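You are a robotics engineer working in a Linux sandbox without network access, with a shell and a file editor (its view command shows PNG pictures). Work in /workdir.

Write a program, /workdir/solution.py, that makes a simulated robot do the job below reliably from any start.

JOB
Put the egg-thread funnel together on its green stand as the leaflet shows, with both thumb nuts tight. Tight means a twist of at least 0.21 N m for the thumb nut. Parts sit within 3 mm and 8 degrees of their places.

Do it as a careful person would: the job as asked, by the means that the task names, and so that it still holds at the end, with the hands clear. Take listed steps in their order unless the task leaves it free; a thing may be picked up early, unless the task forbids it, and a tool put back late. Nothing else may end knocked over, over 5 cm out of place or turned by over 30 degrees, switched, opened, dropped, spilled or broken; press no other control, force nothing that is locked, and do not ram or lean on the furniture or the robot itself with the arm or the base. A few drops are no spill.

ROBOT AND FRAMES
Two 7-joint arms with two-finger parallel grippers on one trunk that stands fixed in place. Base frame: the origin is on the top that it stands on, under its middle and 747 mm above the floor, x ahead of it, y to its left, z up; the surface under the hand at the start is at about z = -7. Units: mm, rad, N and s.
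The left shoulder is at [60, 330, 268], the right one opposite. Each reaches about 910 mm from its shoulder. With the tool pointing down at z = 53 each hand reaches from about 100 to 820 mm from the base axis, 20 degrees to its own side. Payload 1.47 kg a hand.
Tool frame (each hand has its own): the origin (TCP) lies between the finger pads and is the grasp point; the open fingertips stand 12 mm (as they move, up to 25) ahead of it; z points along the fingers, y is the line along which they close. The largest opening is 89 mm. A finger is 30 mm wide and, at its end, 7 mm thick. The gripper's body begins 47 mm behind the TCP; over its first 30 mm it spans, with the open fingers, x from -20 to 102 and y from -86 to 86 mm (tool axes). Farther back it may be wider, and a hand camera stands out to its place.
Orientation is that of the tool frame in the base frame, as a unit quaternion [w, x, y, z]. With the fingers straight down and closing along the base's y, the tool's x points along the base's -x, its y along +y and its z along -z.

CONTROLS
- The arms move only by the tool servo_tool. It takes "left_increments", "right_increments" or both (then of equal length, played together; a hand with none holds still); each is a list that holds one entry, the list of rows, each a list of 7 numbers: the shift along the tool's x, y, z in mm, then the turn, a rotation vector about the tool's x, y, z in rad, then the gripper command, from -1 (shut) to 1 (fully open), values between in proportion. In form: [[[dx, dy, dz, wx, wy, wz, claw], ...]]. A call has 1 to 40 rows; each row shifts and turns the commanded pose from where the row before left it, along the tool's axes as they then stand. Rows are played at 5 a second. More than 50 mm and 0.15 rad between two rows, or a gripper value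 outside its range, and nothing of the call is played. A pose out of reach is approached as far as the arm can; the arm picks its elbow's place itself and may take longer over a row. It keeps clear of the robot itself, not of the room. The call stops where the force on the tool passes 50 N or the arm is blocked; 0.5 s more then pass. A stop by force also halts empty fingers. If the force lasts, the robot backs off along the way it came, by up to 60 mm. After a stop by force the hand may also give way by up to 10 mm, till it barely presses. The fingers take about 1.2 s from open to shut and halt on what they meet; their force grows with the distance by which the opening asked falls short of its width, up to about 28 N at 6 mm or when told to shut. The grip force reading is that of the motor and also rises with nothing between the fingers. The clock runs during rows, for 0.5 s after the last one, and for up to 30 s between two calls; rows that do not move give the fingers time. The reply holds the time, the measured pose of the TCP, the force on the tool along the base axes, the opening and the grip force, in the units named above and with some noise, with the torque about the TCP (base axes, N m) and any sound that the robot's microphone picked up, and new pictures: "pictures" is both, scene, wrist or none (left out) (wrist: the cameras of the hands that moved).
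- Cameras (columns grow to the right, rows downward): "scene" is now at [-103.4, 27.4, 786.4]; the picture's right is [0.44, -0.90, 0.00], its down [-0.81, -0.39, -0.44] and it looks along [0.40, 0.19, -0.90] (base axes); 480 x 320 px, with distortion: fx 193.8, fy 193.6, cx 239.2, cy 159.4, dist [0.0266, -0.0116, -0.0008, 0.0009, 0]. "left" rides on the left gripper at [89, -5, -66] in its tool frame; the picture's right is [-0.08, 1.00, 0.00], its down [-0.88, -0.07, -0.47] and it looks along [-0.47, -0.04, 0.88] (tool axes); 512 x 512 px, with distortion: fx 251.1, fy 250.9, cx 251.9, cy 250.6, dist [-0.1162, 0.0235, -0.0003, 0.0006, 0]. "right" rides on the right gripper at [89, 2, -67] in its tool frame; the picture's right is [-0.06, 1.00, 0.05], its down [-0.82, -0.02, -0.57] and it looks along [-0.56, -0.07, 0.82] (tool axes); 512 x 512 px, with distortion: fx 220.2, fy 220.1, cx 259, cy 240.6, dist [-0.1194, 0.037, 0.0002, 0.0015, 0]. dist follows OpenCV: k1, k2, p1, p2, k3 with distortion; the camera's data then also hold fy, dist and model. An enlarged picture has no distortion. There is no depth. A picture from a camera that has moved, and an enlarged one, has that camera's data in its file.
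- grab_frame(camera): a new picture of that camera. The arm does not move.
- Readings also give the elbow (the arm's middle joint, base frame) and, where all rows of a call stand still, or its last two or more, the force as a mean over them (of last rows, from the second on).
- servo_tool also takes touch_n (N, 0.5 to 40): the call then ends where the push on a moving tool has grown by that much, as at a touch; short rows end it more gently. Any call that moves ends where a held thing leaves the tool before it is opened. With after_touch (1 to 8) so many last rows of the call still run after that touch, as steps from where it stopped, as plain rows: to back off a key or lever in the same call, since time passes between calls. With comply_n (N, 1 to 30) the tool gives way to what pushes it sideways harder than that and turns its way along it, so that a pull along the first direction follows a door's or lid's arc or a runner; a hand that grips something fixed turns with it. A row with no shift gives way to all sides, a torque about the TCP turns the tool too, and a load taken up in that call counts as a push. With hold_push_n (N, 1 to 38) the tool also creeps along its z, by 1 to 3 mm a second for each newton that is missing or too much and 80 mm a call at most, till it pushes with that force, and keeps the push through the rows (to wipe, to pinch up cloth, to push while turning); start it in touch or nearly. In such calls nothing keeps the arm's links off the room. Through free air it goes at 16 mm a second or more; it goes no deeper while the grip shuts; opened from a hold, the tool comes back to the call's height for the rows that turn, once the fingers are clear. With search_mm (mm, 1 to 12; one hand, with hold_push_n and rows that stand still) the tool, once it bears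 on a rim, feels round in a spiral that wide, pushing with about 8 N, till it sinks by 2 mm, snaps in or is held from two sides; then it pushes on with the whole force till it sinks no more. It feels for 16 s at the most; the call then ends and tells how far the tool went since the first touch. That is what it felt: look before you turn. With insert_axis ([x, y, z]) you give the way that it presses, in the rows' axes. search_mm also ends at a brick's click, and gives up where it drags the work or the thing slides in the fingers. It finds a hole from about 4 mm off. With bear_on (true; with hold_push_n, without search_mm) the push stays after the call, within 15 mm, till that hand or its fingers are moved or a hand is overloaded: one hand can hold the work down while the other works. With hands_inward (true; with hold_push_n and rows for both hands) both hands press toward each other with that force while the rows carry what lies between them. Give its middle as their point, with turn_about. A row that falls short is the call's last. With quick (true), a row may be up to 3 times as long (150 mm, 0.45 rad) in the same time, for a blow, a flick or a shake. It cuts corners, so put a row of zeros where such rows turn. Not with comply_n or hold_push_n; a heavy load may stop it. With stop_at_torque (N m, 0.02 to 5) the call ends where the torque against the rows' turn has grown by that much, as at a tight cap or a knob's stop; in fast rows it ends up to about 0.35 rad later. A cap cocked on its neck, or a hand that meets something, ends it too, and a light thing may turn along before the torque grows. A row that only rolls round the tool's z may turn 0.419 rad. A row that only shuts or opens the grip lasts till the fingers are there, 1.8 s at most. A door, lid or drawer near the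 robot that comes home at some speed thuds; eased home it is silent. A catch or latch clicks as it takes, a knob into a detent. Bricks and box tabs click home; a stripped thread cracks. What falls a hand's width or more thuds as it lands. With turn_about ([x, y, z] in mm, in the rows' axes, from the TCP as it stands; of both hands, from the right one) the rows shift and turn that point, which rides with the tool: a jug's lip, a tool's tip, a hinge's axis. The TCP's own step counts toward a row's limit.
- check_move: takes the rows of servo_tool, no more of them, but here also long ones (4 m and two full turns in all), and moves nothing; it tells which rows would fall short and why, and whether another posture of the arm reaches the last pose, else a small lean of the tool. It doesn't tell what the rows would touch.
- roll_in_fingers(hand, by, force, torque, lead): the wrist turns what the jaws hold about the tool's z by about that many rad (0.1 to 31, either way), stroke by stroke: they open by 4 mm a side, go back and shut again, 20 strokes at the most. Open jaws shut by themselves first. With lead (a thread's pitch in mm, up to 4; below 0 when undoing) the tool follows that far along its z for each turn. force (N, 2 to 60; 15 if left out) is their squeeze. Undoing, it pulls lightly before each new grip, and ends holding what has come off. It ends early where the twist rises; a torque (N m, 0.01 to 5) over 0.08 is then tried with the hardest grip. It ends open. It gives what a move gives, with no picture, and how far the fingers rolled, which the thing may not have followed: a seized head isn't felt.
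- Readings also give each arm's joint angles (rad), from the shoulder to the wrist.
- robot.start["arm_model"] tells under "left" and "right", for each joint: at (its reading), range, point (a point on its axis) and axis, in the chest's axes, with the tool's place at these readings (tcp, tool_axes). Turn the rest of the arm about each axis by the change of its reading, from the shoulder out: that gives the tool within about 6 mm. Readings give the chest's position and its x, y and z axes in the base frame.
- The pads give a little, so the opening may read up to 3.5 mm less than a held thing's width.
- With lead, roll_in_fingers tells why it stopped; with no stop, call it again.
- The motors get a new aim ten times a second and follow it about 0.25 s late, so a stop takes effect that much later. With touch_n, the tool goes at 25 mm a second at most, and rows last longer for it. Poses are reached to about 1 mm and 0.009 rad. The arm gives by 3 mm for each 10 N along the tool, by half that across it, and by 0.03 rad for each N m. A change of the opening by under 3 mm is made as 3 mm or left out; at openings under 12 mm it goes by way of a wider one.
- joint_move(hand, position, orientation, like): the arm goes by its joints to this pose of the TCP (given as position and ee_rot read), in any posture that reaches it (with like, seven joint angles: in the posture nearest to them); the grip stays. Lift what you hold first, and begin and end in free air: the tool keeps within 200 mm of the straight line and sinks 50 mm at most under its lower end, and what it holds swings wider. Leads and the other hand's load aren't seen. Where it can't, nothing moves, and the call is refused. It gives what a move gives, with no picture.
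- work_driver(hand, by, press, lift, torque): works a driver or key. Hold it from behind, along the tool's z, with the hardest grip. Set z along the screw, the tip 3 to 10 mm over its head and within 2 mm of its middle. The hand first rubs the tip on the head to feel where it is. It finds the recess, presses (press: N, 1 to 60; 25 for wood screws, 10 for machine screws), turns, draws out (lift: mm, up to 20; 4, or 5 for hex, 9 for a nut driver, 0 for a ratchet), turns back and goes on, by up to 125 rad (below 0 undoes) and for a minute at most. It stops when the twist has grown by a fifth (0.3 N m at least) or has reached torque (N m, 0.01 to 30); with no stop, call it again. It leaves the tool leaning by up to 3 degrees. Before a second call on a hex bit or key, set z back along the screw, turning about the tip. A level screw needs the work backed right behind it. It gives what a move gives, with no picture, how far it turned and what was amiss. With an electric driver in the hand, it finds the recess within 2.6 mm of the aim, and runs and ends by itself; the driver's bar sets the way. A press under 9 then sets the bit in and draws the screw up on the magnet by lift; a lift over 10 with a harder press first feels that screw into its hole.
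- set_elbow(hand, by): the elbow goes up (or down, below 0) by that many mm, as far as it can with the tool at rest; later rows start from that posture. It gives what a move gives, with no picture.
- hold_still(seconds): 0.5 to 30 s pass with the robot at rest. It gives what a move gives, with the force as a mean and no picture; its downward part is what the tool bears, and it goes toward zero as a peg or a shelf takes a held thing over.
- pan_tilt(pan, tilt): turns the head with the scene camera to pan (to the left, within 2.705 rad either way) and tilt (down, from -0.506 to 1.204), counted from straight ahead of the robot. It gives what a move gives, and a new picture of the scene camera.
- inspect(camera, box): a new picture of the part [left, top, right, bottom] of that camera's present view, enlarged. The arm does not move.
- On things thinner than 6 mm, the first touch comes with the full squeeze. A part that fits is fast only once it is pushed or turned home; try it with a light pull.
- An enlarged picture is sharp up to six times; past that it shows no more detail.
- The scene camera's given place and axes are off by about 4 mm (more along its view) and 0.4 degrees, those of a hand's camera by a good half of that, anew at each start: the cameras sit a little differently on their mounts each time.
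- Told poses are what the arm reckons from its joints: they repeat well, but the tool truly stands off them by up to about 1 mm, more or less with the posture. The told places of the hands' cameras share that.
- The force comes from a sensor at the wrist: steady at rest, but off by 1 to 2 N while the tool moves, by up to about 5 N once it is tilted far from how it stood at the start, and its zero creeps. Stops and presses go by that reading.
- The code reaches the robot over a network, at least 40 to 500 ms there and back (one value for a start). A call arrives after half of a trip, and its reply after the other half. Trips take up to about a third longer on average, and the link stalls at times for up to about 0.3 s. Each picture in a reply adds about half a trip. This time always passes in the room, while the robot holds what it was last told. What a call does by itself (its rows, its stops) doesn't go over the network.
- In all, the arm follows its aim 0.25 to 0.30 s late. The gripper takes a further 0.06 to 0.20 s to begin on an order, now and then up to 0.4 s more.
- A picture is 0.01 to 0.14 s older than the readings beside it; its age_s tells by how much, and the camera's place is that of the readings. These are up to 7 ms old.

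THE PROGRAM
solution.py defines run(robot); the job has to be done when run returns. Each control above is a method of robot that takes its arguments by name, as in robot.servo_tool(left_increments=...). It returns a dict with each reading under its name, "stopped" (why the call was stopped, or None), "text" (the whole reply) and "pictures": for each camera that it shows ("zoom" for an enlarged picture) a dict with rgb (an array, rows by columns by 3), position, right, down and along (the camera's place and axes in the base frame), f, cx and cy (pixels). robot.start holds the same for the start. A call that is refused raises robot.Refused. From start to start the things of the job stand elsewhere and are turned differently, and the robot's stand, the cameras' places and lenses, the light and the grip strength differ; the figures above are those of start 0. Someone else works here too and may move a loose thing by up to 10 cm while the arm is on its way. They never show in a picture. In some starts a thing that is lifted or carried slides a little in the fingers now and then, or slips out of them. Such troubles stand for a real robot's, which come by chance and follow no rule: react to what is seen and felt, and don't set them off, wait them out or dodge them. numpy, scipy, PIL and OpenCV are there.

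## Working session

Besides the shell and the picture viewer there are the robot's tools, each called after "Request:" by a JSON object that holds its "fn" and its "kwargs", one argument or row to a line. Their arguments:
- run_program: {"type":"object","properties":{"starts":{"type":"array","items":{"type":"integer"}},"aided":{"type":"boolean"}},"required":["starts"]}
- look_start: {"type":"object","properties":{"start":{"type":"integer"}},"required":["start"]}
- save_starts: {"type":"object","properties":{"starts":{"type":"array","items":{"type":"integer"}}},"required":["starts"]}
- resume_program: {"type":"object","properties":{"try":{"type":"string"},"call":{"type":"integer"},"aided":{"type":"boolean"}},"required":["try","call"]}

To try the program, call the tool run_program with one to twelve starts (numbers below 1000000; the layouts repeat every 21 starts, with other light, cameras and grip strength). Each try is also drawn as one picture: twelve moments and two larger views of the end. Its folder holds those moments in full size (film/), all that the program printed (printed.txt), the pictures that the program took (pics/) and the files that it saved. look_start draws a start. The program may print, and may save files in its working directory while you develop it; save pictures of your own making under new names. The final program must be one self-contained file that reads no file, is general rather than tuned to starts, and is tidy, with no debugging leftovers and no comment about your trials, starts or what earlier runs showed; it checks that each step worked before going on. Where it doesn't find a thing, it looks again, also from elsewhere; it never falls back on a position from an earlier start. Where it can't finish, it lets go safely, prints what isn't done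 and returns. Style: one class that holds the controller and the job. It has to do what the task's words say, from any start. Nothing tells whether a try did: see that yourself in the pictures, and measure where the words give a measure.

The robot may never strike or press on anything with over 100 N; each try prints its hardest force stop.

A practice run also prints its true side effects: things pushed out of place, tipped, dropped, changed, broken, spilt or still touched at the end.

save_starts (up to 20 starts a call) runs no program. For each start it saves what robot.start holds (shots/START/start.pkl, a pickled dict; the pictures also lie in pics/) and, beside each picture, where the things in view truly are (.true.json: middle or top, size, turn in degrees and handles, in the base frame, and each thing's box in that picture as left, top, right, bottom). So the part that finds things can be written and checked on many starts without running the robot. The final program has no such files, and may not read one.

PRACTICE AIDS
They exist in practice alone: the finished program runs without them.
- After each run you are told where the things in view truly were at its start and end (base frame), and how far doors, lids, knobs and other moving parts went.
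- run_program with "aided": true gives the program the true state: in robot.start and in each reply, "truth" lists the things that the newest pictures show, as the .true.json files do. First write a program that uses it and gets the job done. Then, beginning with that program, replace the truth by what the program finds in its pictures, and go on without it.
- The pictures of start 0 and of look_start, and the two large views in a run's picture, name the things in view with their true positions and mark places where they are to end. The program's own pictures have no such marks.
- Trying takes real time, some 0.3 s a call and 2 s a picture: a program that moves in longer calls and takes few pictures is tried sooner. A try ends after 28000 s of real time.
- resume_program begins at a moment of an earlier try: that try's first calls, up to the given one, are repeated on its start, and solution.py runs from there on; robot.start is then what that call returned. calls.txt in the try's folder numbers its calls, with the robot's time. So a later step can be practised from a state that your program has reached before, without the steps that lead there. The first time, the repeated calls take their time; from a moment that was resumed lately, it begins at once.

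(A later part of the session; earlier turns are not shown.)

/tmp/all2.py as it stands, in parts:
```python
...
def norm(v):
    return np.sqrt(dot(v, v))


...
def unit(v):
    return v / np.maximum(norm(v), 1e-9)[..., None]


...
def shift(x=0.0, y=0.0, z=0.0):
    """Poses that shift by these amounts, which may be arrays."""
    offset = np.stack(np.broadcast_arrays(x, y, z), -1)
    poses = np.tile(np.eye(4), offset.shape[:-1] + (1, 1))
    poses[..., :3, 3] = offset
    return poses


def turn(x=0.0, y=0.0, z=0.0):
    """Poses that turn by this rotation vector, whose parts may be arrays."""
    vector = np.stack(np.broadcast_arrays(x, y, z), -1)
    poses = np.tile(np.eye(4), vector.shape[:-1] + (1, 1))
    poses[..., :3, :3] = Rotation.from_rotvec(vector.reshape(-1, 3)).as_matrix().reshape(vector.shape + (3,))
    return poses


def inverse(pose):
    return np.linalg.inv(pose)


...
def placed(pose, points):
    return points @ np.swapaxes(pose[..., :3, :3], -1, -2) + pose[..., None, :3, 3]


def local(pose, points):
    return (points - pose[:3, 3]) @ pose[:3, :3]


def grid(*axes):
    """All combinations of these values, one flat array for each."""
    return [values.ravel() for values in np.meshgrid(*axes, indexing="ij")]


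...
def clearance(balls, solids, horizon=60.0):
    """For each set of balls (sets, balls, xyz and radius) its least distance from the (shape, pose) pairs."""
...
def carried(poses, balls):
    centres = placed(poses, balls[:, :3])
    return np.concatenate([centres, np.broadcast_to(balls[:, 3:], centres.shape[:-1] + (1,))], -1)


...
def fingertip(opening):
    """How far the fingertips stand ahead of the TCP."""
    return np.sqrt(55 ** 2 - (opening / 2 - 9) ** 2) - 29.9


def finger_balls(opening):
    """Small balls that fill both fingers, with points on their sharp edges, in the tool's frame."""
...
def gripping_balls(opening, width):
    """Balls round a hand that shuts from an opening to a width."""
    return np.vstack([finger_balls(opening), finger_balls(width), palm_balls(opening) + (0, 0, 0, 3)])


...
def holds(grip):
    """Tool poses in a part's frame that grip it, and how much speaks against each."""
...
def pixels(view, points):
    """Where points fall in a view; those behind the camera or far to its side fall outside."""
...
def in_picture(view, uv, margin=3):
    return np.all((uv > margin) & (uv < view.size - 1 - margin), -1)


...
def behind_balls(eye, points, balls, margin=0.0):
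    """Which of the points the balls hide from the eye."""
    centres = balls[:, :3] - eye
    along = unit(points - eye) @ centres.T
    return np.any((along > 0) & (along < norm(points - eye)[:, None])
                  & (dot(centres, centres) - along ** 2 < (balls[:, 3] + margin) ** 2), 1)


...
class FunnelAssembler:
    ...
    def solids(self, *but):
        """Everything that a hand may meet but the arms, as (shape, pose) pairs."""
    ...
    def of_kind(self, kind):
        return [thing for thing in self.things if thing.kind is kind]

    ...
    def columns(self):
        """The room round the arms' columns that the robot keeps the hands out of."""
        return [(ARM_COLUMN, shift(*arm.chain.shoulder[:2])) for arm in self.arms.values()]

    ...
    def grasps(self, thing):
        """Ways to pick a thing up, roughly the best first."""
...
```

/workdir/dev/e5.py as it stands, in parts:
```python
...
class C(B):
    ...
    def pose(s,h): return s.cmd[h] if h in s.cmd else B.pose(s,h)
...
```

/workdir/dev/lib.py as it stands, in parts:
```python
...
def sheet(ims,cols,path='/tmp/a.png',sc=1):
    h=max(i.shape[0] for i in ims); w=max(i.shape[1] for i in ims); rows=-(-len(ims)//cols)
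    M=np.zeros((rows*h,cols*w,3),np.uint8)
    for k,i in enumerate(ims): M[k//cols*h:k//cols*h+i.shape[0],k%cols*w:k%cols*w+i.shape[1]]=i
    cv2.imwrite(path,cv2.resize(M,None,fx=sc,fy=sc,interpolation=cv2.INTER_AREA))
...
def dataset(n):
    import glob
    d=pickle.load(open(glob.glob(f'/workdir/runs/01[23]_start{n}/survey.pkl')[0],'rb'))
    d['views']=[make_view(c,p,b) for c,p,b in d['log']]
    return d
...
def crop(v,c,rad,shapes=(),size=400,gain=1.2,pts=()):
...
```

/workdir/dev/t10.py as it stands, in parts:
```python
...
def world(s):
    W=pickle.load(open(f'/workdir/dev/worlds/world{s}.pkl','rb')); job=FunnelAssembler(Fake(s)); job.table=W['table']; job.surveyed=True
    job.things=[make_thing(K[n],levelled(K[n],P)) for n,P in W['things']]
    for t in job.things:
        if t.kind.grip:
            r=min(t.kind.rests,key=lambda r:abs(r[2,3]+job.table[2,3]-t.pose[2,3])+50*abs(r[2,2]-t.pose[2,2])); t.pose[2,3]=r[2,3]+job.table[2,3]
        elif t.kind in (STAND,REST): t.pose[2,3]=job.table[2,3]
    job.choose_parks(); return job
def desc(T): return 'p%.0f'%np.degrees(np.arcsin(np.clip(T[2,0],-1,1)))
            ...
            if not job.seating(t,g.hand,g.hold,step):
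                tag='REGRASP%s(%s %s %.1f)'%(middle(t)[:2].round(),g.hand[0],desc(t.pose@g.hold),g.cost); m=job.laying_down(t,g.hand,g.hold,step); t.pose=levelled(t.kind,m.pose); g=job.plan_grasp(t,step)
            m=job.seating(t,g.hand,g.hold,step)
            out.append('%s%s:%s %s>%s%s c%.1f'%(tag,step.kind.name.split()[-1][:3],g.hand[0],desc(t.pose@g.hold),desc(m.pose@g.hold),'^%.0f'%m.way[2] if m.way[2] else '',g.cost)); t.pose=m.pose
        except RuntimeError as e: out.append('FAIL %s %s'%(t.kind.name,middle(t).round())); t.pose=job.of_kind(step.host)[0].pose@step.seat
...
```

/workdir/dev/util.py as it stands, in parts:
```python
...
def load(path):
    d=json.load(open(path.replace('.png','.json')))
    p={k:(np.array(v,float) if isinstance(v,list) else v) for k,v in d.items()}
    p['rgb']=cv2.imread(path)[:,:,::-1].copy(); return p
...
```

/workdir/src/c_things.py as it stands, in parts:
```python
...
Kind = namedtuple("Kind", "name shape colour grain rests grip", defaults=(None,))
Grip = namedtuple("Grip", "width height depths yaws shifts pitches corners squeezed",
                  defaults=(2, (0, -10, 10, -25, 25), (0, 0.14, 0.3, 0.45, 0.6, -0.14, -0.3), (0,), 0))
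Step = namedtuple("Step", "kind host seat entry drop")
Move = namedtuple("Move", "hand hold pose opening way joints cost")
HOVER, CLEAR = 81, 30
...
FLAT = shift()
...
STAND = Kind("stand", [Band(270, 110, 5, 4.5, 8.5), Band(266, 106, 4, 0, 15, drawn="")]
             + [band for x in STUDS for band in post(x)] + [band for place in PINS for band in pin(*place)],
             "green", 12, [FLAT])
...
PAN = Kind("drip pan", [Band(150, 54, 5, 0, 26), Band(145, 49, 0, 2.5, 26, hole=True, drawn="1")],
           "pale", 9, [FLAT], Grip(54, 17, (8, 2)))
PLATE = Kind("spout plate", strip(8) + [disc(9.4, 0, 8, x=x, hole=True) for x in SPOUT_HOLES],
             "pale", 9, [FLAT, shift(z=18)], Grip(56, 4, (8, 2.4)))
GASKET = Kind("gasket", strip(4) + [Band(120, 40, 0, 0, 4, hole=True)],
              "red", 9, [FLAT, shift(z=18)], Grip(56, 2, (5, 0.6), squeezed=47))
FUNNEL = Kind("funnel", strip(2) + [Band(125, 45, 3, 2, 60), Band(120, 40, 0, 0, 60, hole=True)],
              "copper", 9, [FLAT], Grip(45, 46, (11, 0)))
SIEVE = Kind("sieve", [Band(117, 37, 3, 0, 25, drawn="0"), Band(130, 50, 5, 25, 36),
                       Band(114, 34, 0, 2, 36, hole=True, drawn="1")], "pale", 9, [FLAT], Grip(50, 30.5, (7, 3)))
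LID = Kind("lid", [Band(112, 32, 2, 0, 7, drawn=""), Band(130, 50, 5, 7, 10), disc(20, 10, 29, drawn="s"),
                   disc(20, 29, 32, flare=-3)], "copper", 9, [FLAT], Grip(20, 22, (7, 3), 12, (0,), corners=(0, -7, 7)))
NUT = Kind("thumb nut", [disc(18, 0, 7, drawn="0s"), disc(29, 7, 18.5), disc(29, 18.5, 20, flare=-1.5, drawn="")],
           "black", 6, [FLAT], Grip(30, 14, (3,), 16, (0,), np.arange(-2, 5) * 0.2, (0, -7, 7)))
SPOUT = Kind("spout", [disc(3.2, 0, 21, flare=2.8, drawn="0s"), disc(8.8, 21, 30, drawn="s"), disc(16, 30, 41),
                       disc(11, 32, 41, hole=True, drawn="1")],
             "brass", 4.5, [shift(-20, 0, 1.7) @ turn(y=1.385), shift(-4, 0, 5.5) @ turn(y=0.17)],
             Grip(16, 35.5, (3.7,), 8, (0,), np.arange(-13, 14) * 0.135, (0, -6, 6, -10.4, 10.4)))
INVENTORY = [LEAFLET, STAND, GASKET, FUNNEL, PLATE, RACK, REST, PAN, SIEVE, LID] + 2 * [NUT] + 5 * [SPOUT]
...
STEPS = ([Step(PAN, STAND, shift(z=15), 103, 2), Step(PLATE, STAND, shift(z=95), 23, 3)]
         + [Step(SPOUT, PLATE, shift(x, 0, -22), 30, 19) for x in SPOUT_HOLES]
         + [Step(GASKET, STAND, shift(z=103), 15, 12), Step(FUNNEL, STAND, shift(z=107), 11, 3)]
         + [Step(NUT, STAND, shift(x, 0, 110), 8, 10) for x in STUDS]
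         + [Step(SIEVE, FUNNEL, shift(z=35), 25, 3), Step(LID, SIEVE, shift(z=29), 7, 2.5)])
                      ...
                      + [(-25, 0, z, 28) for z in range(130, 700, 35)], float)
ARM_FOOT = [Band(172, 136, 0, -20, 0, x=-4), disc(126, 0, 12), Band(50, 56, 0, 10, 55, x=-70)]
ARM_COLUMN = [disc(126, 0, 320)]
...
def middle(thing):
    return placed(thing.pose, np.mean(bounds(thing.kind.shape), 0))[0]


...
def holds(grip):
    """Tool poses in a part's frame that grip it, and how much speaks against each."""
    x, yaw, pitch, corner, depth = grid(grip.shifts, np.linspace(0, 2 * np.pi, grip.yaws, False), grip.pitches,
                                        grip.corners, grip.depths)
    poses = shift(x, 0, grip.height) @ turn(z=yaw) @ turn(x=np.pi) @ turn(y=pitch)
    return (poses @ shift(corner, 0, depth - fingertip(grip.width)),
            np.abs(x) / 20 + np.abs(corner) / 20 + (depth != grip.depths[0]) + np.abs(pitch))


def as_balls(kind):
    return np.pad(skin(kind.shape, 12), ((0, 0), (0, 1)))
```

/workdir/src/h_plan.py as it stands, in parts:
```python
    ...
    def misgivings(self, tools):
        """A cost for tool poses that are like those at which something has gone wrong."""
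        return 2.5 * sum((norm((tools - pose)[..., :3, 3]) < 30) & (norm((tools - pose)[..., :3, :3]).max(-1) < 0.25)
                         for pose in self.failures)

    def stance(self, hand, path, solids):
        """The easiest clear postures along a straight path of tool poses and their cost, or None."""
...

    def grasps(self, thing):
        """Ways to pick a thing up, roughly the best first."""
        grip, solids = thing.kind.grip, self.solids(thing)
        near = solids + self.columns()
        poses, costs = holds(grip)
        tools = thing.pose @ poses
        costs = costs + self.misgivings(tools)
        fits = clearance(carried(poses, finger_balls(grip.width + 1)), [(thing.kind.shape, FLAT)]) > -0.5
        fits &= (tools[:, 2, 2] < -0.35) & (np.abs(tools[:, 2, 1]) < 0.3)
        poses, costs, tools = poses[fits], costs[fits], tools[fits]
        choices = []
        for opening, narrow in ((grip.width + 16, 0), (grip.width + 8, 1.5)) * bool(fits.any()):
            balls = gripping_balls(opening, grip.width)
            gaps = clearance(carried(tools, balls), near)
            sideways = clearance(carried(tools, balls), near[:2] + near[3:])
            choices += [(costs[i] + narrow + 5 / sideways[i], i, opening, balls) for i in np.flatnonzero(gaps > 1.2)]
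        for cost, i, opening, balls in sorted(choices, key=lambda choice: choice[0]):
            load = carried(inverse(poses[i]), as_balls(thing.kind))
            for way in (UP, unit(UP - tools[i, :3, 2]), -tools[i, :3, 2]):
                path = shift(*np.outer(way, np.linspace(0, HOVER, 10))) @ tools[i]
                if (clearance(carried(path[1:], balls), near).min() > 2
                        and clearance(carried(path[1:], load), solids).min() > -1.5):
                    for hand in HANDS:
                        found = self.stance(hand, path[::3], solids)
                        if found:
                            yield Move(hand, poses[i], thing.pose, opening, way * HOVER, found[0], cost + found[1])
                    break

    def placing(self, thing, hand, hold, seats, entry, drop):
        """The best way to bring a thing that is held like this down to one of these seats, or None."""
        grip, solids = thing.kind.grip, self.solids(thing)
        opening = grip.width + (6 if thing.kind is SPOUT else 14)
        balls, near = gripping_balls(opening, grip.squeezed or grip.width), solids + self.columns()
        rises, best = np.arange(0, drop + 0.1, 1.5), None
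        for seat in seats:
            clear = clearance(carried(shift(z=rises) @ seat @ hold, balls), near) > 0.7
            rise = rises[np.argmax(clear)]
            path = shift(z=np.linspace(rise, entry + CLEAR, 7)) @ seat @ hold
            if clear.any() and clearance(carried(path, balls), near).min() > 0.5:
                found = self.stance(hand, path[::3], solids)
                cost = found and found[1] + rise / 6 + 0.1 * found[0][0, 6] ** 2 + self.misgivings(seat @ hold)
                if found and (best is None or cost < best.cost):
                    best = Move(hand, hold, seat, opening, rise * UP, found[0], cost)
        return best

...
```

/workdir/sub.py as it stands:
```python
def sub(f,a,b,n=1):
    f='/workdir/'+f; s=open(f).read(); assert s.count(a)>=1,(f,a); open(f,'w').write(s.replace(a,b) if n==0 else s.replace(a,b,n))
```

```bash
cd /workdir && export OMP_NUM_THREADS=1 OPENBLAS_NUM_THREADS=1 && cat > /tmp/m.py <<'EOF'
exec(open('/workdir/dev/lib.py').read())
ims=[]
for s,c,n in ((17,(95,248,0),4),(0,(170,258,0),2),(19,(94,33,0),1),(19,(176,-4,0),1),(12,(89,-66,0),1)):
    d=dataset(s); W=pickle.load(open(f'/workdir/dev/worlds/world{s}.pkl','rb')); C=[]; c=np.array(c,float)
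    for v in d['views'][2:]:
        w=v.eye[:3,3]-c; v.eye=v.eye@W['mounts'][v.camera]
        if in_picture(v,pixels(v,c[None]),30)[0] and local(v.eye,c[None])[0,2]>0 and not behind_balls(v.eye[:3,3],c[None],v.balls,0)[0]: C.append((norm(w),v))
    C.sort(key=lambda x:x[0]); print(s,W['table'][2,3],len(C))
    ims+=[crop(v,c,120,[(ARM_FOOT,shift(60,330))],size=420,gain=1.0) for _,v in C[:n]]
sheet(ims,3)
EOF
python /tmp/m.py
```

```text
17 -6.496802329630981 9
0 -7.067138086775872 8
19 -6.8652932790382115 6
19 -6.8652932790382115 7
12 -5.691075720731617 8
```

View /tmp/a.png

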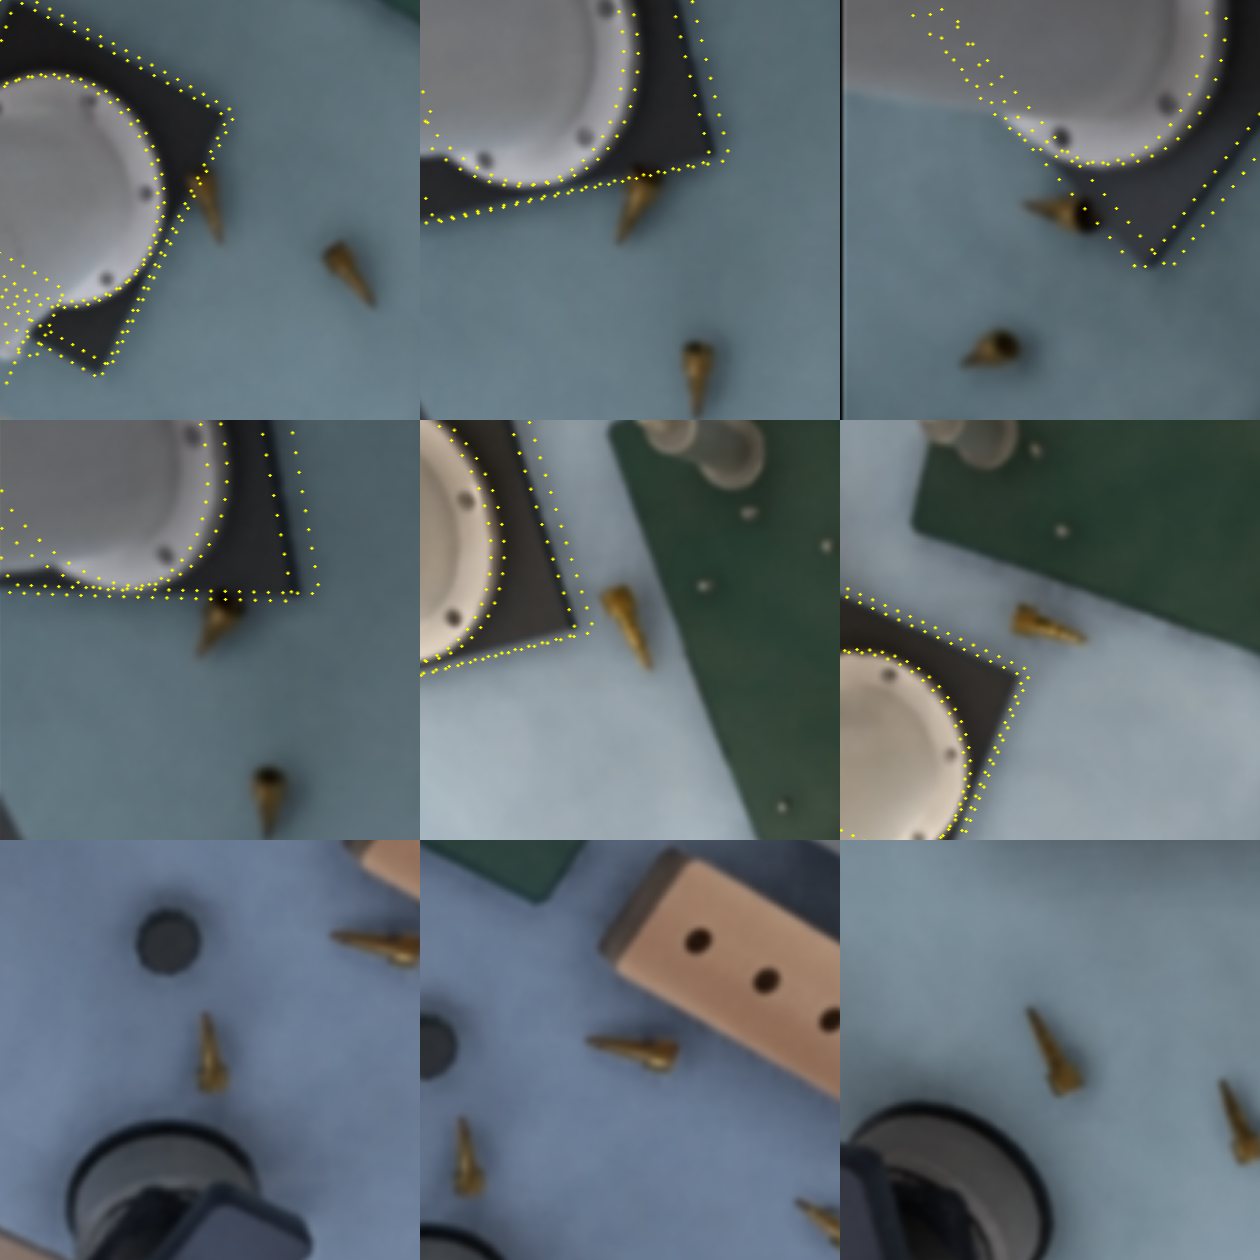

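```bash
cd /workdir && export OMP_NUM_THREADS=1 OPENBLAS_NUM_THREADS=1 && python - <<'EOF'
import sys; sys.path.insert(0,'/workdir')
from sub import sub
sub('src/c_things.py','Band(172, 136, 0, -20, 0, x=-4)','Band(166, 136, 0, -20, 0, x=-6)')
EOF
cat > /tmp/m.py <<'EOF'
__name__='x'
exec(open('/workdir/dev/t10.py').read())
P=np.arange(-20,21)*0.135
grips={'head+':Grip(16,35.5,(3.7,),8,(0,),P,(0,-6,6,-10.4,10.4)),'roll':Grip(16,35.5,(3.7,2),32,(0,),P,(0,-6,6,-10.4,10.4)),'shank':Grip(8.8,24,(3.5,),32,(0,),P,(0,-6,6,-10.4,10.4))}
for s,xy in ((0,(170,258)),(17,(95,248)),(19,(94,33)),(19,(176,-4)),(12,(89,-66)),(7,(73,16))):
    job=world(s)
    for k,st in enumerate(STEPS[:2]):
        t=job.of_kind(st.kind)[0]; t.pose=job.of_kind(STAND)[0].pose@st.seat; t.seated=True
    sp=job.of_kind(SPOUT); k=int(np.argmin([norm(middle(t)[:2]-xy) for t in sp]))
    t=sp[k]; print(s,xy)
    for n,g in grips.items():
        t.kind=SPOUT._replace(grip=g); t0=time.time()
        G=list(islice(job.grasps(t),30)); G.sort(key=lambda g:g.cost)
        print('  ',n,len(G),'%.1f s'%(time.time()-t0),[(g.hand[0],'%.0f'%np.degrees(np.arccos(-g.hold[2,2])),desc(t.pose@g.hold),'r%.0f'%np.degrees((t.pose@g.hold)[2,1]),'%.1f'%g.cost) for g in G[:5]])
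EOF
python /tmp/m.py
```

```text
0 (170, 258)
   head+ 0 0.3 s []
   roll 0 2.6 s []
   shank 0 0.4 s []
17 (95, 248)
   head+ 0 0.2 s []
   roll 0 1.6 s []
   shank 0 0.3 s []
19 (94, 33)
   head+ 20 0.6 s [('r', '124', 'p44', 'r0', '4.3'), ('r', '116', 'p-37', 'r-0', '4.4'), ('r', '131', 'p52', 'r0', '4.5'), ('r', '116', 'p37', 'r0', '4.6'), ('l', '116', 'p-37', 'r-0', '4.9')]
   roll 30 2.1 s [('r', '124', 'p44', 'r0', '4.3'), ('r', '116', 'p-37', 'r-0', '4.4'), ('r', '131', 'p52', 'r0', '4.5'), ('r', '116', 'p37', 'r0', '4.6'), ('l', '116', 'p-37', 'r-0', '4.9')]
   shank 0 0.3 s []
19 (176, -4)
   head+ 0 0.2 s []
   roll 18 2.3 s [('l', '77', 'p-2', 'r-11', '6.4'), ('l', '77', 'p2', 'r11', '6.6'), ('l', '77', 'p2', 'r11', '7.0'), ('l', '62', 'p17', 'r11', '7.2'), ('l', '62', 'p-17', 'r-11', '7.2')]
   shank 6 0.5 s [('l', '77', 'p-2', 'r0', '3.5'), ('r', '77', 'p-2', 'r0', '3.5'), ('r', '77', 'p2', 'r-0', '3.8'), ('l', '77', 'p-2', 'r0', '4.4'), ('r', '77', 'p-2', 'r0', '4.4')]
12 (89, -66)
   head+ 4 0.3 s [('r', '124', 'p44', 'r0', '5.0'), ('r', '124', 'p44', 'r0', '6.4'), ('l', '124', 'p44', 'r0', '7.0'), ('l', '124', 'p44', 'r0', '8.5')]
   roll 12 1.9 s [('r', '124', 'p44', 'r0', '5.0'), ('r', '116', 'p37', 'r0', '6.0'), ('r', '124', 'p44', 'r0', '6.0'), ('r', '124', 'p44', 'r0', '6.4'), ('l', '124', 'p44', 'r0', '7.0')]
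   shank 0 0.3 s []
7 (73, 16)
   head+ 6 0.4 s [('r', '39', 'p41', 'r-0', '6.9'), ('r', '46', 'p-33', 'r0', '8.3'), ('r', '46', 'p33', 'r-0', '8.9'), ('l', '39', 'p41', 'r-0', '12.4'), ('l', '46', 'p33', 'r-0', '13.2')]
   roll 18 2.2 s [('r', '46', 'p-33', 'r0', '6.7'), ('r', '39', 'p41', 'r-0', '6.9'), ('r', '39', 'p41', 'r-0', '7.7'), ('r', '46', 'p33', 'r-0', '7.8'), ('r', '39', 'p-41', 'r0', '7.9')]
   shank 0 0.3 s []
```

```bash
cd /workdir && export OMP_NUM_THREADS=1 OPENBLAS_NUM_THREADS=1 && cat > /tmp/m.py <<'EOF'
__name__='x'
exec(open('/workdir/dev/t10.py').read())
P=np.arange(-20,21)*0.135
for s,xy,built in ((0,(170,258),2),(0,(170,258),0),(17,(95,248),2)):
  for nm,g in (('head',Grip(16,35.5,(3.7,2),32,(0,),P,(0,-6,6,-10.4,10.4))),('shank',Grip(8.8,24,(3.5,),32,(0,),P,(0,-6,6,-10.4,10.4)))):
    job=world(s)
    for k,st in enumerate(STEPS[:built]):
        t=job.of_kind(st.kind)[0]; t.pose=job.of_kind(STAND)[0].pose@st.seat; t.seated=True
    sp=job.of_kind(SPOUT); k=int(np.argmin([norm(middle(t)[:2]-xy) for t in sp]))
    t=sp[k]; solids=job.solids(t); near=solids+job.columns()
    poses,costs=holds(g); tools=t.pose@poses
    ok=(tools[:, 2, 2] < -0.2) & (np.abs(tools[:, 2, 1]) < 0.45); poses=poses[ok]; tools=tools[ok]
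    fits=clearance(carried(poses, finger_balls(g.width + 1)), [(t.kind.shape, FLAT)]) > -0.5
    tools=tools[fits]; poses=poses[fits]
    print(s,xy,built,nm,fits.sum())
    balls=gripping_balls(g.width+8,g.width); G=np.array([clearance(carried(tools,balls),[x]) for x in near])
    names=['mast','walls','ground','foot','foot']+[o.kind.name for o in job.things if o is not t]+['col','col']
    ok=G[2]>1.2
    for i in np.argsort(-np.where(ok,np.delete(G,2,0).min(0),-99))[:4]: print('   ','%.0f'%np.degrees(np.arccos(-poses[i,2,2])),desc(tools[i]),'r%.0f'%np.degrees(tools[i,2,1]),tools[i,:3,2],{names[j]:float(round(G[j,i],1)) for j in range(len(near)) if G[j,i]<8})
EOF
python /tmp/m.py
```

```text
0 (170, 258) 2 head 2000
    139 p60 r0 [-0.08  0.86 -0.5 ] {'ground': 2.4, 'stand': 2.1, 'spout plate': -3.5, 'drip pan': -0.9}
    139 p60 r0 [-0.08  0.86 -0.5 ] {'ground': 3.3, 'stand': 2.1, 'spout plate': -4.0, 'drip pan': -0.1}
    93 p13 r11 [ 0.17  0.25 -0.95] {'ground': 1.7, 'stand': 5.0, 'spout plate': -4.1, 'col': -3.4}
    93 p-13 r-11 [ 0.17  0.25 -0.95] {'ground': 1.7, 'stand': 5.0, 'spout plate': -4.1, 'col': 0.8}
0 (170, 258) 2 shank 180
    77 p-2 r0 [ 0.   -0.03 -1.  ] {'ground': 2.3, 'stand': 6.9, 'spout plate': -7.9}
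    77 p2 r-0 [ 0.   -0.03 -1.  ] {'ground': 2.3, 'stand': 6.9, 'spout plate': -7.9}
    93 p13 r0 [-0.02  0.23 -0.97] {'ground': -3.4, 'stand': 5.6, 'spout plate': -7.4}
    85 p6 r0 [-0.01  0.1  -1.  ] {'ground': -0.1, 'stand': 6.0, 'spout plate': -7.9}
0 (170, 258) 0 head 2000
    101 p21 r0 [-0.03  0.36 -0.93] {'ground': 4.7, 'stand': 5.1}
    101 p-21 r-0 [-0.03  0.36 -0.93] {'ground': 4.7, 'stand': 5.1}
    93 p-13 r-0 [-0.02  0.23 -0.97] {'ground': 5.2, 'stand': 5.1}
    93 p13 r0 [-0.02  0.23 -0.97] {'ground': 5.2, 'stand': 5.1}
0 (170, 258) 0 shank 180
    77 p-2 r0 [ 0.   -0.03 -1.  ] {'ground': 2.3, 'stand': 6.9}
    77 p2 r-0 [ 0.   -0.03 -1.  ] {'ground': 2.3, 'stand': 6.9}
    93 p13 r0 [-0.02  0.23 -0.97] {'ground': -3.4, 'stand': 5.6}
    85 p6 r0 [-0.01  0.1  -1.  ] {'ground': -0.1, 'stand': 6.0}
17 (95, 248) 2 head 2000
    131 p52 r0 [ 0.59  0.53 -0.61] {'ground': 3.4, 'foot': -3.1, 'col': -3.0}
    139 p60 r0 [ 0.64  0.58 -0.5 ] {'ground': 3.3, 'foot': -3.2, 'col': -0.8}
    147 p68 r0 [ 0.69  0.62 -0.38] {'ground': 3.2, 'foot': -3.3, 'col': 0.1}
    147 p68 r0 [ 0.69  0.62 -0.38] {'ground': 2.6, 'foot': -3.9, 'col': -0.3}
17 (95, 248) 2 shank 180
    77 p-2 r0 [-0.03 -0.02 -1.  ] {'ground': 2.3, 'foot': -3.0, 'col': -34.7}
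    77 p2 r-0 [-0.03 -0.02 -1.  ] {'ground': 2.3, 'foot': -3.0, 'col': -34.7}
    93 p13 r0 [ 0.17  0.16 -0.97] {'ground': -3.4, 'foot': -2.9, 'col': -17.8}
    85 p6 r0 [ 0.07  0.07 -0.99] {'ground': -0.1, 'foot': -3.4, 'col': -26.5}
```

```bash
cd /workdir && export OMP_NUM_THREADS=1 OPENBLAS_NUM_THREADS=1 && python - <<'EOF'
import sys; sys.path.insert(0,'/workdir')
from sub import sub
sub('src/c_things.py','np.arange(-13, 14) * 0.135, (0, -6, 6, -10.4, 10.4))','np.arange(-19, 20) * 0.135, (0, -6, 6, -10.4, 10.4))')
s=open('/workdir/src/h_plan.py').read()
a=s.index('    def grasps'); b=s.index('    def placing')
s=s[:a]+'''    def grips(self, thing, pose):
        """Cost, hold and opening of the grips that have room at a thing and leave it in this pose as they shut."""
        grip, near = thing.kind.grip, self.solids(thing) + self.columns()
        poses, costs = holds(grip)
        tools = pose @ poses
        fits = clearance(carried(poses, finger_balls(grip.width + 1)), [(thing.kind.shape, FLAT)]) > -0.5
        fits &= (tools[:, 2, 2] < -0.35) & (np.abs(tools[:, 2, 1]) < 0.3)
        poses, costs, tools = poses[fits], (costs + self.misgivings(tools))[fits], tools[fits]
        choices = []
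        for play, cost in ((16, 0), (8, 1.5), (28, 1.5), (44, 2))[:(2 + 2 * (pose is not thing.pose)) * fits.any()]:
            balls = carried(tools, gripping_balls(grip.width + play, grip.width))
            fingers = carried(tools, finger_balls(grip.width + play))
            clear = (clearance(balls, near) > 1.2) & (clearance(fingers, [(thing.kind.shape, thing.pose)]) > 2.5)
            total = costs + cost + 5 / np.maximum(clearance(balls, near[:2] + near[3:]), 1)
            choices += [(total[i], poses[i], grip.width + play) for i in np.flatnonzero(clear)]
        return sorted(choices, key=lambda choice: choice[0])

    def grasps(self, thing):
        """Ways to pick a thing up, roughly the best first. A spout that is hard to get at may be taken askew."""
        solids, point = self.solids(thing), placed(thing.pose, thing.kind.grip.height * UP)[0]
        for skew in (0, 0.35, -0.35, 0.75, -0.75)[:5 if thing.kind is SPOUT else 1]:
            pose = shift(*point) @ turn(z=skew) @ shift(*-point) @ thing.pose if skew else thing.pose
            for cost, hold, opening in self.grips(thing, pose):
                tool, balls = pose @ hold, gripping_balls(opening, thing.kind.grip.width)
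                load = carried(inverse(hold), as_balls(thing.kind))
                for way in HOVER * unit(np.array([UP, UP - tool[:3, 2], -tool[:3, 2]])):
                    path = shift(*np.outer(way, np.linspace(0, 1, 10))) @ tool
                    if (clearance(carried(path[1:], balls), solids + self.columns()).min() > 2
                            and clearance(carried(path[1:], load), solids).min() > -1.5):
                        for hand in HANDS:
                            found = self.stance(hand, path[::3], solids)
                            if found:
                                yield Move(hand, hold, pose, opening, way, found[0], cost + found[1] + 6 * abs(skew))
                        break

'''+s[b:]
open('/workdir/src/h_plan.py','w').write(s)
sub('dev/t10.py',"desc(t.pose@g.hold),g.cost); m=","desc(t.pose@g.hold)+('' if g.pose is t.pose else 'SKEW'),g.cost); m=")
sub('dev/t10.py',"g.hand[0],desc(t.pose@g.hold),desc(m.pose","g.hand[0],desc(t.pose@g.hold)+('' if g.pose is t.pose else 'SKEW'),desc(m.pose")
EOF
(python dev/t10.py 7 0 12 > /tmp/o1.txt 2>&1 &) ; sleep 1; python dev/t10.py 17 19 18 > /tmp/o2.txt 2>&1; sleep 15; cat /tmp/o1.txt /tmp/o2.txt
```

```text
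7 pan:l p17>p17 c4.1 | pla:l p-8>p-8 c7.1 | spo:l p17>p-62^16 c5.9 | spo:l p56>p-23^9 c6.2 | spo:l p10>p-70^12 c4.4 | spo:l p64>p-16^6 c4.2 | spo:r p41>p-39^15 c11.2 | gas:l p0>p-0^6 c3.6 | fun:l p0>p-0 c0.8 | nut:l p-0>p-0 c3.9 | nut:l p0>p-0 c1.6 | sie:l p0>p-0 c0.7 | lid:l p-0>p-0 c2.1 15 s
0 pan:l p17>p17 c3.4 | pla:l p-0>p-0 c4.2 | REGRASP[170. 258.](l p44SKEW 9.4)spo:r p56>p-23^9 c5.7 | spo:l p-6>p-85^10 c6.9 | spo:r p2>p-77^18 c8.6 | spo:l p21>p79^10 c9.1 | spo:r p56>p-23^9 c4.9 | gas:l p-8>p-8^8 c2.7 | fun:l p0>p-0 c0.7 | nut:l p0>p-0 c6.0 | nut:l p0>p-0 c1.9 | sie:l p-0>p-0 c1.1 | lid:l p-0>p-0 c2.4 21 s
12 pan:r p17>p17 c4.5 | pla:l p-8>p-8 c6.7 | spo:l p10>p-70^12 c4.7 | spo:l p64>p-16^6 c5.1 | spo:l p2>p-77^12 c6.2 | spo:l p56SKEW>p-23^9 c7.0 | spo:l p64>p-16^6 c4.9 | gas:l p-0>p-0^6 c4.9 | fun:l p0>p-0 c0.6 | nut:r p-0>p-0 c2.0 | nut:r p0>p0 c2.4 | sie:r p-0>p0 c1.4 | lid:l p0>p-0 c1.5 16 s
17 pan:l p17>p17 c3.0 | pla:l p-0>p-0 c5.8 | FAIL spout [ 95. 248.  -1.] | spo:l p10>p-70^12 c5.7 | spo:r p10>p-70^12 c7.7 | spo:l p48>p-31^12 c7.0 | spo:l p64>p-16^6 c5.4 | gas:l p-8>p-8^8 c4.1 | fun:l p-0>p-0 c0.7 | nut:l p-0>p-0 c3.0 | nut:r p-0>p0 c2.3 | sie:l p0>p-0 c1.0 | lid:l p-0>p-0 c0.6 17 s
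19 pan:l p17>p17 c3.1 | pla:l p-8>p-8 c6.6 | spo:l p-2>p77^12 c6.3 | spo:l p10>p-70^12 c5.4 | spo:l p-10>p70^12 c6.8 | REGRASP[94. 33.](r p44 4.3)spo:r p10>p-70^12 c5.9 | REGRASP[176.  -4.](l p-6SKEW 7.2)spo:r p10>p-70^12 c5.6 | gas:l p-0>p-0^6 c2.6 | fun:l p0>p-0 c1.1 | nut:l p0>p-0 c1.8 | nut:l p0>p-0 c2.7 | sie:l p-0>p-0 c1.5 | lid:l p-0>p-0 c0.6 29 s
18 pan:r p17>p17 c3.4 | pla:l p8>p8 c4.5 | spo:l p10>p-70^12 c4.2 | spo:l p10>p-70^12 c6.3 | REGRASP[107. -14.](l p37 4.0)spo:r p64>p-15^6 c4.8 | spo:r p56>p-23^9 c5.6 | spo:r p56>p-23^9 c4.4 | gas:l p0>p0^6 c2.2 | fun:l p0>p0 c0.7 | nut:l p0>p0 c2.9 | nut:l p0>p0 c1.8 | sie:r p-0>p-0 c1.8 | lid:l p0>p0 c0.8 24 s
```

```bash
cd /workdir && export OMP_NUM_THREADS=1 OPENBLAS_NUM_THREADS=1 && cat > /tmp/m.py <<'EOF'
__name__='x'
exec(open('/workdir/dev/t10.py').read())
s,xy=17,(95,248)
job=world(s)
for k,st in enumerate(STEPS[:2]):
    t=job.of_kind(st.kind)[0]; t.pose=job.of_kind(STAND)[0].pose@st.seat; t.seated=True
sp=job.of_kind(SPOUT); k=int(np.argmin([norm(middle(t)[:2]-xy) for t in sp]))
t=sp[k]; solids=job.solids(t); near=solids+job.columns(); g=t.kind.grip
point=placed(t.pose,g.height*UP)[0]; print(point,job.table[2,3],[ (x['centre'],x['tilt'],x['yaw']) for x in dataset(17)['truth'] if 'spout' in x['name']])
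names=['mast','walls','ground','foot','foot']+[o.kind.name for o in job.things if o is not t]+['col','col','self']
for skew in (0.35,0.55,0.75,0.95,-0.35,-0.75):
  pose=shift(*point) @ turn(z=skew) @ shift(*-point) @ t.pose
  print(skew,len(job.grips(t,pose)))
  for play in (28,44):
    poses,costs=holds(g); tools=pose@poses
    ok=(tools[:, 2, 2] < -0.35) & (np.abs(tools[:, 2, 1]) < 0.3); poses=poses[ok]; tools=tools[ok]
    balls=gripping_balls(g.width+play,g.width); G=np.array([clearance(carried(tools,balls),[x]) for x in near+[(t.kind.shape,t.pose)]]); G[-1]=clearance(carried(tools,finger_balls(16+play)),[(t.kind.shape,t.pose)])
    ok=G[2]>1.2
    for i in np.argsort(-np.where(ok,np.delete(G,2,0).min(0),-99))[:2]: print('   ',play,'%.0f'%np.degrees(np.arccos(-poses[i,2,2])),desc(tools[i]),tools[i,:3,2],{names[j]:float(round(G[j,i],1)) for j in range(len(G)) if G[j,i]<8})
EOF
python /tmp/m.py
```

```text
[105.96 258.19   1.76] -6.496802329630981 [([219.0, -176.0, 0.0], 79, -91.0), ([411.0, -123.0, 0.0], 79, 100.0), ([139.0, -4.0, 0.0], 79, -33.0), ([94.0, 249.0, 0.0], 79, 128.0), ([101.0, 163.0, 0.0], 79, 151.0), ([256.0, -18.0, 12.0], 0, -81.0), ([76.0, 551.0, 16.0], 0, 73.0)]
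0.35 0
    28 147 p68 [ 0.43  0.82 -0.38] {'ground': 2.6, 'foot': -4.0, 'col': -8.6}
    28 139 p60 [ 0.4   0.76 -0.5 ] {'ground': 2.4, 'foot': -4.4, 'col': -10.2}
    44 147 p68 [ 0.43  0.82 -0.38] {'ground': 2.6, 'foot': -6.7, 'col': -13.5}
    44 139 p60 [ 0.4   0.76 -0.5 ] {'ground': 2.4, 'foot': -7.3, 'col': -15.5}
0.55 0
    28 147 p68 [ 0.26  0.89 -0.38] {'ground': 2.6, 'foot': -3.3, 'spout': 6.6, 'col': -6.4}
    28 139 p60 [ 0.24  0.83 -0.5 ] {'ground': 2.4, 'foot': -3.3, 'col': -8.7}
    44 147 p68 [ 0.26  0.89 -0.38] {'ground': 2.6, 'foot': -2.5, 'spout': 6.6, 'col': -8.9}
    44 85 p-6 [ 0.03  0.1  -0.99] {'ground': 2.0, 'foot': -4.3, 'col': -11.3}
0.75 0
    28 147 p68 [ 0.08  0.92 -0.38] {'ground': 2.6, 'foot': -0.4, 'spout': -2.0, 'col': -2.6, 'self': 5.5}
    28 139 p60 [ 0.07  0.86 -0.5 ] {'ground': 2.4, 'foot': -0.2, 'col': -5.3, 'self': 6.7}
    44 147 p68 [ 0.08  0.92 -0.38] {'ground': 2.6, 'foot': -0.4, 'spout': -2.0, 'col': -2.8}
    44 139 p60 [ 0.07  0.86 -0.5 ] {'ground': 2.4, 'foot': -0.2, 'col': -5.8}
0.95 0
    28 139 p60 [-0.1   0.86 -0.5 ] {'ground': 2.4, 'foot': -0.5, 'col': -0.5, 'self': 3.6}
    28 147 p68 [-0.1   0.92 -0.38] {'ground': 2.6, 'foot': -0.7, 'spout': 3.2, 'col': 2.4, 'self': 2.7}
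    44 139 p60 [-0.1   0.86 -0.5 ] {'ground': 2.4, 'foot': -0.5, 'col': 1.2}
    44 147 p68 [-0.1   0.92 -0.38] {'ground': 2.6, 'foot': -0.7, 'spout': 3.2, 'col': 4.3, 'self': 7.0}
-0.35 0
    28 23 p56 [-0.77 -0.31 -0.56] {'ground': 2.4, 'foot': -6.5, 'spout plate': -9.5, 'col': -10.8}
    28 31 p48 [-0.69 -0.28 -0.66] {'ground': 2.4, 'foot': -6.7, 'spout plate': 4.8, 'col': -11.8}
    44 23 p56 [-0.77 -0.31 -0.56] {'ground': 2.4, 'foot': -9.2, 'spout plate': -9.5, 'col': -17.7}
    44 15 p64 [-0.83 -0.34 -0.44] {'ground': 2.5, 'foot': -8.5, 'stand': 2.5, 'spout plate': -17.9, 'drip pan': 4.5, 'col': -16.1}
-0.75 0
    28 31 p48 [-0.75  0.01 -0.66] {'ground': 2.4, 'foot': -5.1, 'spout plate': -3.6, 'col': -12.2}
    28 39 p-41 [-0.65  0.01 -0.76] {'ground': 2.4, 'foot': -5.9, 'stand': -12.7, 'spout plate': 7.0, 'drip pan': 0.6, 'col': -13.4}
    44 31 p48 [-0.75  0.01 -0.66] {'ground': 2.4, 'foot': -6.4, 'spout plate': -3.6, 'col': -17.3}
    44 62 p17 [-0.3   0.   -0.95] {'ground': 2.0, 'foot': -8.2, 'col': -18.2}
```

```bash
cd /workdir && export OMP_NUM_THREADS=1 OPENBLAS_NUM_THREADS=1 && python - <<'EOF'
import sys; sys.path.insert(0,'/workdir')
from sub import sub
s=open('/workdir/src/h_plan.py').read()
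a=s.index('    def grips'); b=s.index('    def placing')
s=s[:a]+'''    def grips(self, thing, skew):
        """Cost, tool pose and opening of each grip that has room at a thing, with the hand turned askew to it."""
        grip, near = thing.kind.grip, self.solids(thing) + self.columns()
        poses, costs = holds(grip)
        point = placed(thing.pose, grip.heights[0] * UP)[0]
        tools = shift(*point) @ turn(z=skew) @ shift(*-point) @ thing.pose @ poses
        fits = clearance(carried(poses, finger_balls(grip.width + 1)), [(thing.kind.shape, FLAT)]) > -0.5
        fits &= (tools[:, 2, 2] < -0.35) & (np.abs(tools[:, 2, 1]) < 0.3)
        if not fits.any():
            return []
        choices, tools, costs = [], tools[fits], (costs + self.misgivings(tools))[fits] + 6 * abs(skew)
        for play, cost in ((16, 0), (8, 1.5), (28, 1.5), (44, 2))[:4 if skew else 2]:
            balls = carried(tools, gripping_balls(grip.width + play, grip.width))
            fingers = carried(tools, finger_balls(grip.width + play))
            clear = (clearance(balls, near) > 1.2) & (clearance(fingers, [(thing.kind.shape, thing.pose)]) > 2.5)
            total = costs + cost + 5 / np.maximum(clearance(balls, near[:2] + near[3:]), 1)
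            choices += [(total[i], tools[i], grip.width + play) for i in np.flatnonzero(clear)]
        return sorted(choices, key=lambda choice: choice[0])

    def grasps(self, thing):
        """Ways to pick a thing up, roughly the best first."""
        solids = self.solids(thing)
        for cost, tool, opening in (choice for skew in thing.kind.grip.skews for choice in self.grips(thing, skew)):
            hold, balls = inverse(thing.pose) @ tool, gripping_balls(opening, thing.kind.grip.width)
            load = carried(inverse(hold), as_balls(thing.kind))
            for way in HOVER * unit(np.array([UP, UP - tool[:3, 2], -tool[:3, 2]])):
                path = shift(*np.outer(way, np.linspace(0, 1, 10))) @ tool
                if (clearance(carried(path[1:], balls), solids + self.columns()).min() > 2
                        and clearance(carried(path[1:], load), solids).min() > -1.5):
                    for hand in HANDS:
                        found = self.stance(hand, path[::3], solids)
                        if found:
                            yield Move(hand, hold, thing.pose, opening, way, found[0], cost + found[1])
                    break

'''+s[b:]
open('/workdir/src/h_plan.py','w').write(s)
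sub('src/c_things.py','''"width height depths yaws shifts pitches corners squeezed",
                  defaults=(2, (0, -10, 10, -25, 25), (0, 0.14, 0.3, 0.45, 0.6, -0.14, -0.3), (0,), 0))''','''"width heights depths yaws shifts pitches corners skews squeezed",
                  defaults=(2, (0, -10, 10, -25, 25), (0, 0.14, 0.3, 0.45, 0.6, -0.14, -0.3), (0,), (0,), 0))''')
for a,b in (('Grip(54, 17,','Grip(54, (17,),'),('Grip(56, 4,','Grip(56, (4,),'),('Grip(56, 2,','Grip(56, (2,),'),('Grip(45, 46,','Grip(45, (46,),'),('Grip(50, 30.5,','Grip(50, (30.5,),'),('Grip(30, 14,','Grip(30, (14,),')): sub('src/c_things.py',a,b)
sub('src/c_things.py','''"copper", 9, [FLAT], Grip(20, 22, (7, 3), 12, (0,), corners=(0, -7, 7)))''','''"copper", 9, [FLAT],
           Grip(20, (22,), (7, 3), 12, (0,), corners=(0, -7, 7)))''')
sub('src/c_things.py','''Grip(16, 35.5, (3.7,), 8, (0,), np.arange(-19, 20) * 0.135, (0, -6, 6, -10.4, 10.4)))''','''Grip(16, (35.5, 32), (3.7,), 8, (0,), np.arange(-19, 20) * 0.135, (0, -6, 6, -10.4, 10.4),
                  (0, 0.4, -0.4, 0.9, -0.9)))''')
sub('src/c_things.py','''    x, yaw, pitch, corner, depth = grid(grip.shifts, np.linspace(0, 2 * np.pi, grip.yaws, False), grip.pitches,
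                                        grip.corners, grip.depths)
    poses = shift(x, 0, grip.height) @ turn(z=yaw) @ turn(x=np.pi) @ turn(y=pitch)
    return (poses @ shift(corner, 0, depth - fingertip(grip.width)),
            np.abs(x) / 20 + np.abs(corner) / 20 + (depth != grip.depths[0]) + np.abs(pitch))
''','''    x, z, yaw, pitch, corner, depth = grid(grip.shifts, grip.heights, np.linspace(0, 2 * np.pi, grip.yaws, False),
                                           grip.pitches, grip.corners, grip.depths)
    poses = shift(x, 0, z) @ turn(z=yaw) @ turn(x=np.pi) @ turn(y=pitch)
    costs = (np.abs(x) + np.abs(corner)) / 20 + np.abs(pitch) + (depth != grip.depths[0]) + 2 * (z != grip.heights[0])
    return poses @ shift(corner, 0, depth - fingertip(grip.width)), costs
''')
sub('dev/t10.py',"('' if g.pose is t.pose else 'SKEW')","('' if t.kind is not SPOUT or abs(g.hold[2,1])<.1 else 'SKEW%.1f'%g.hold[2,1])",0)
EOF
(python dev/t10.py 7 0 12 > /tmp/o1.txt 2>&1 &) ; sleep 1; python dev/t10.py 17 19 18 > /tmp/o2.txt 2>&1; sleep 15; cat /tmp/o1.txt /tmp/o2.txt | sed 's/| gas.*lid/../'
```

```text
7 pan:l p17>p17 c4.1 | pla:l p-8>p-8 c7.1 | spo:l p17>p-62^16 c5.9 | spo:l p56>p-23^9 c6.2 | spo:l p10>p-70^12 c4.4 | spo:l p64>p-16^6 c4.2 | spo:r p41>p-39^15 c11.2 ..:l p-0>p-0 c2.1 16 s
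0 pan:l p17>p17 c3.4 | pla:l p-0>p-0 c4.2 | REGRASP[170. 258.](l p44SKEW-0.4 9.9)spo:r p64>p-16^6 c5.8 | spo:l p-6>p-85^10 c6.9 | spo:r p2>p-77^18 c8.6 | spo:l p21>p79^10 c9.1 | spo:r p56>p-23^9 c4.9 ..:l p-0>p-0 c2.4 27 s
12 pan:r p17>p17 c4.5 | pla:l p-8>p-8 c6.7 | spo:l p10>p-70^12 c4.7 | spo:l p64>p-16^6 c5.1 | spo:l p2>p-77^12 c6.2 | spo:l p64SKEW-0.4>p-14^12 c8.1 | spo:l p64>p-16^6 c4.9 ..:l p0>p-0 c1.5 18 s
17 pan:l p17>p17 c3.0 | pla:l p-0>p-0 c5.8 | REGRASP[ 95. 248.](l p60SKEW0.8 18.8)spo:l p64>p-15^6 c6.3 | spo:l p10>p-70^12 c5.7 | spo:r p10>p-70^12 c7.7 | spo:l p48>p-31^12 c7.0 | spo:l p64>p-16^6 c5.4 ..:l p-0>p-0 c0.6 24 s
19 pan:l p17>p17 c3.1 | pla:l p-8>p-8 c6.6 | spo:l p-2>p77^12 c6.3 | spo:l p10>p-70^12 c5.4 | spo:l p-10>p70^12 c6.8 | REGRASP[94. 33.](r p44 4.3)spo:r p10>p-70^12 c5.9 | REGRASP[176.  -4.](l p6 7.8)spo:r p56>p-23^9 c4.8 ..:l p-0>p-0 c0.6 36 s
18 pan:r p17>p17 c3.4 | pla:l p8>p8 c4.5 | spo:l p10>p-70^12 c4.2 | spo:l p10>p-70^12 c6.3 | REGRASP[107. -14.](l p37 4.0)spo:r p64>p-15^6 c4.8 | spo:r p56>p-23^9 c5.6 | spo:r p56>p-23^9 c4.4 ..:l p0>p0 c0.8 26 s
```

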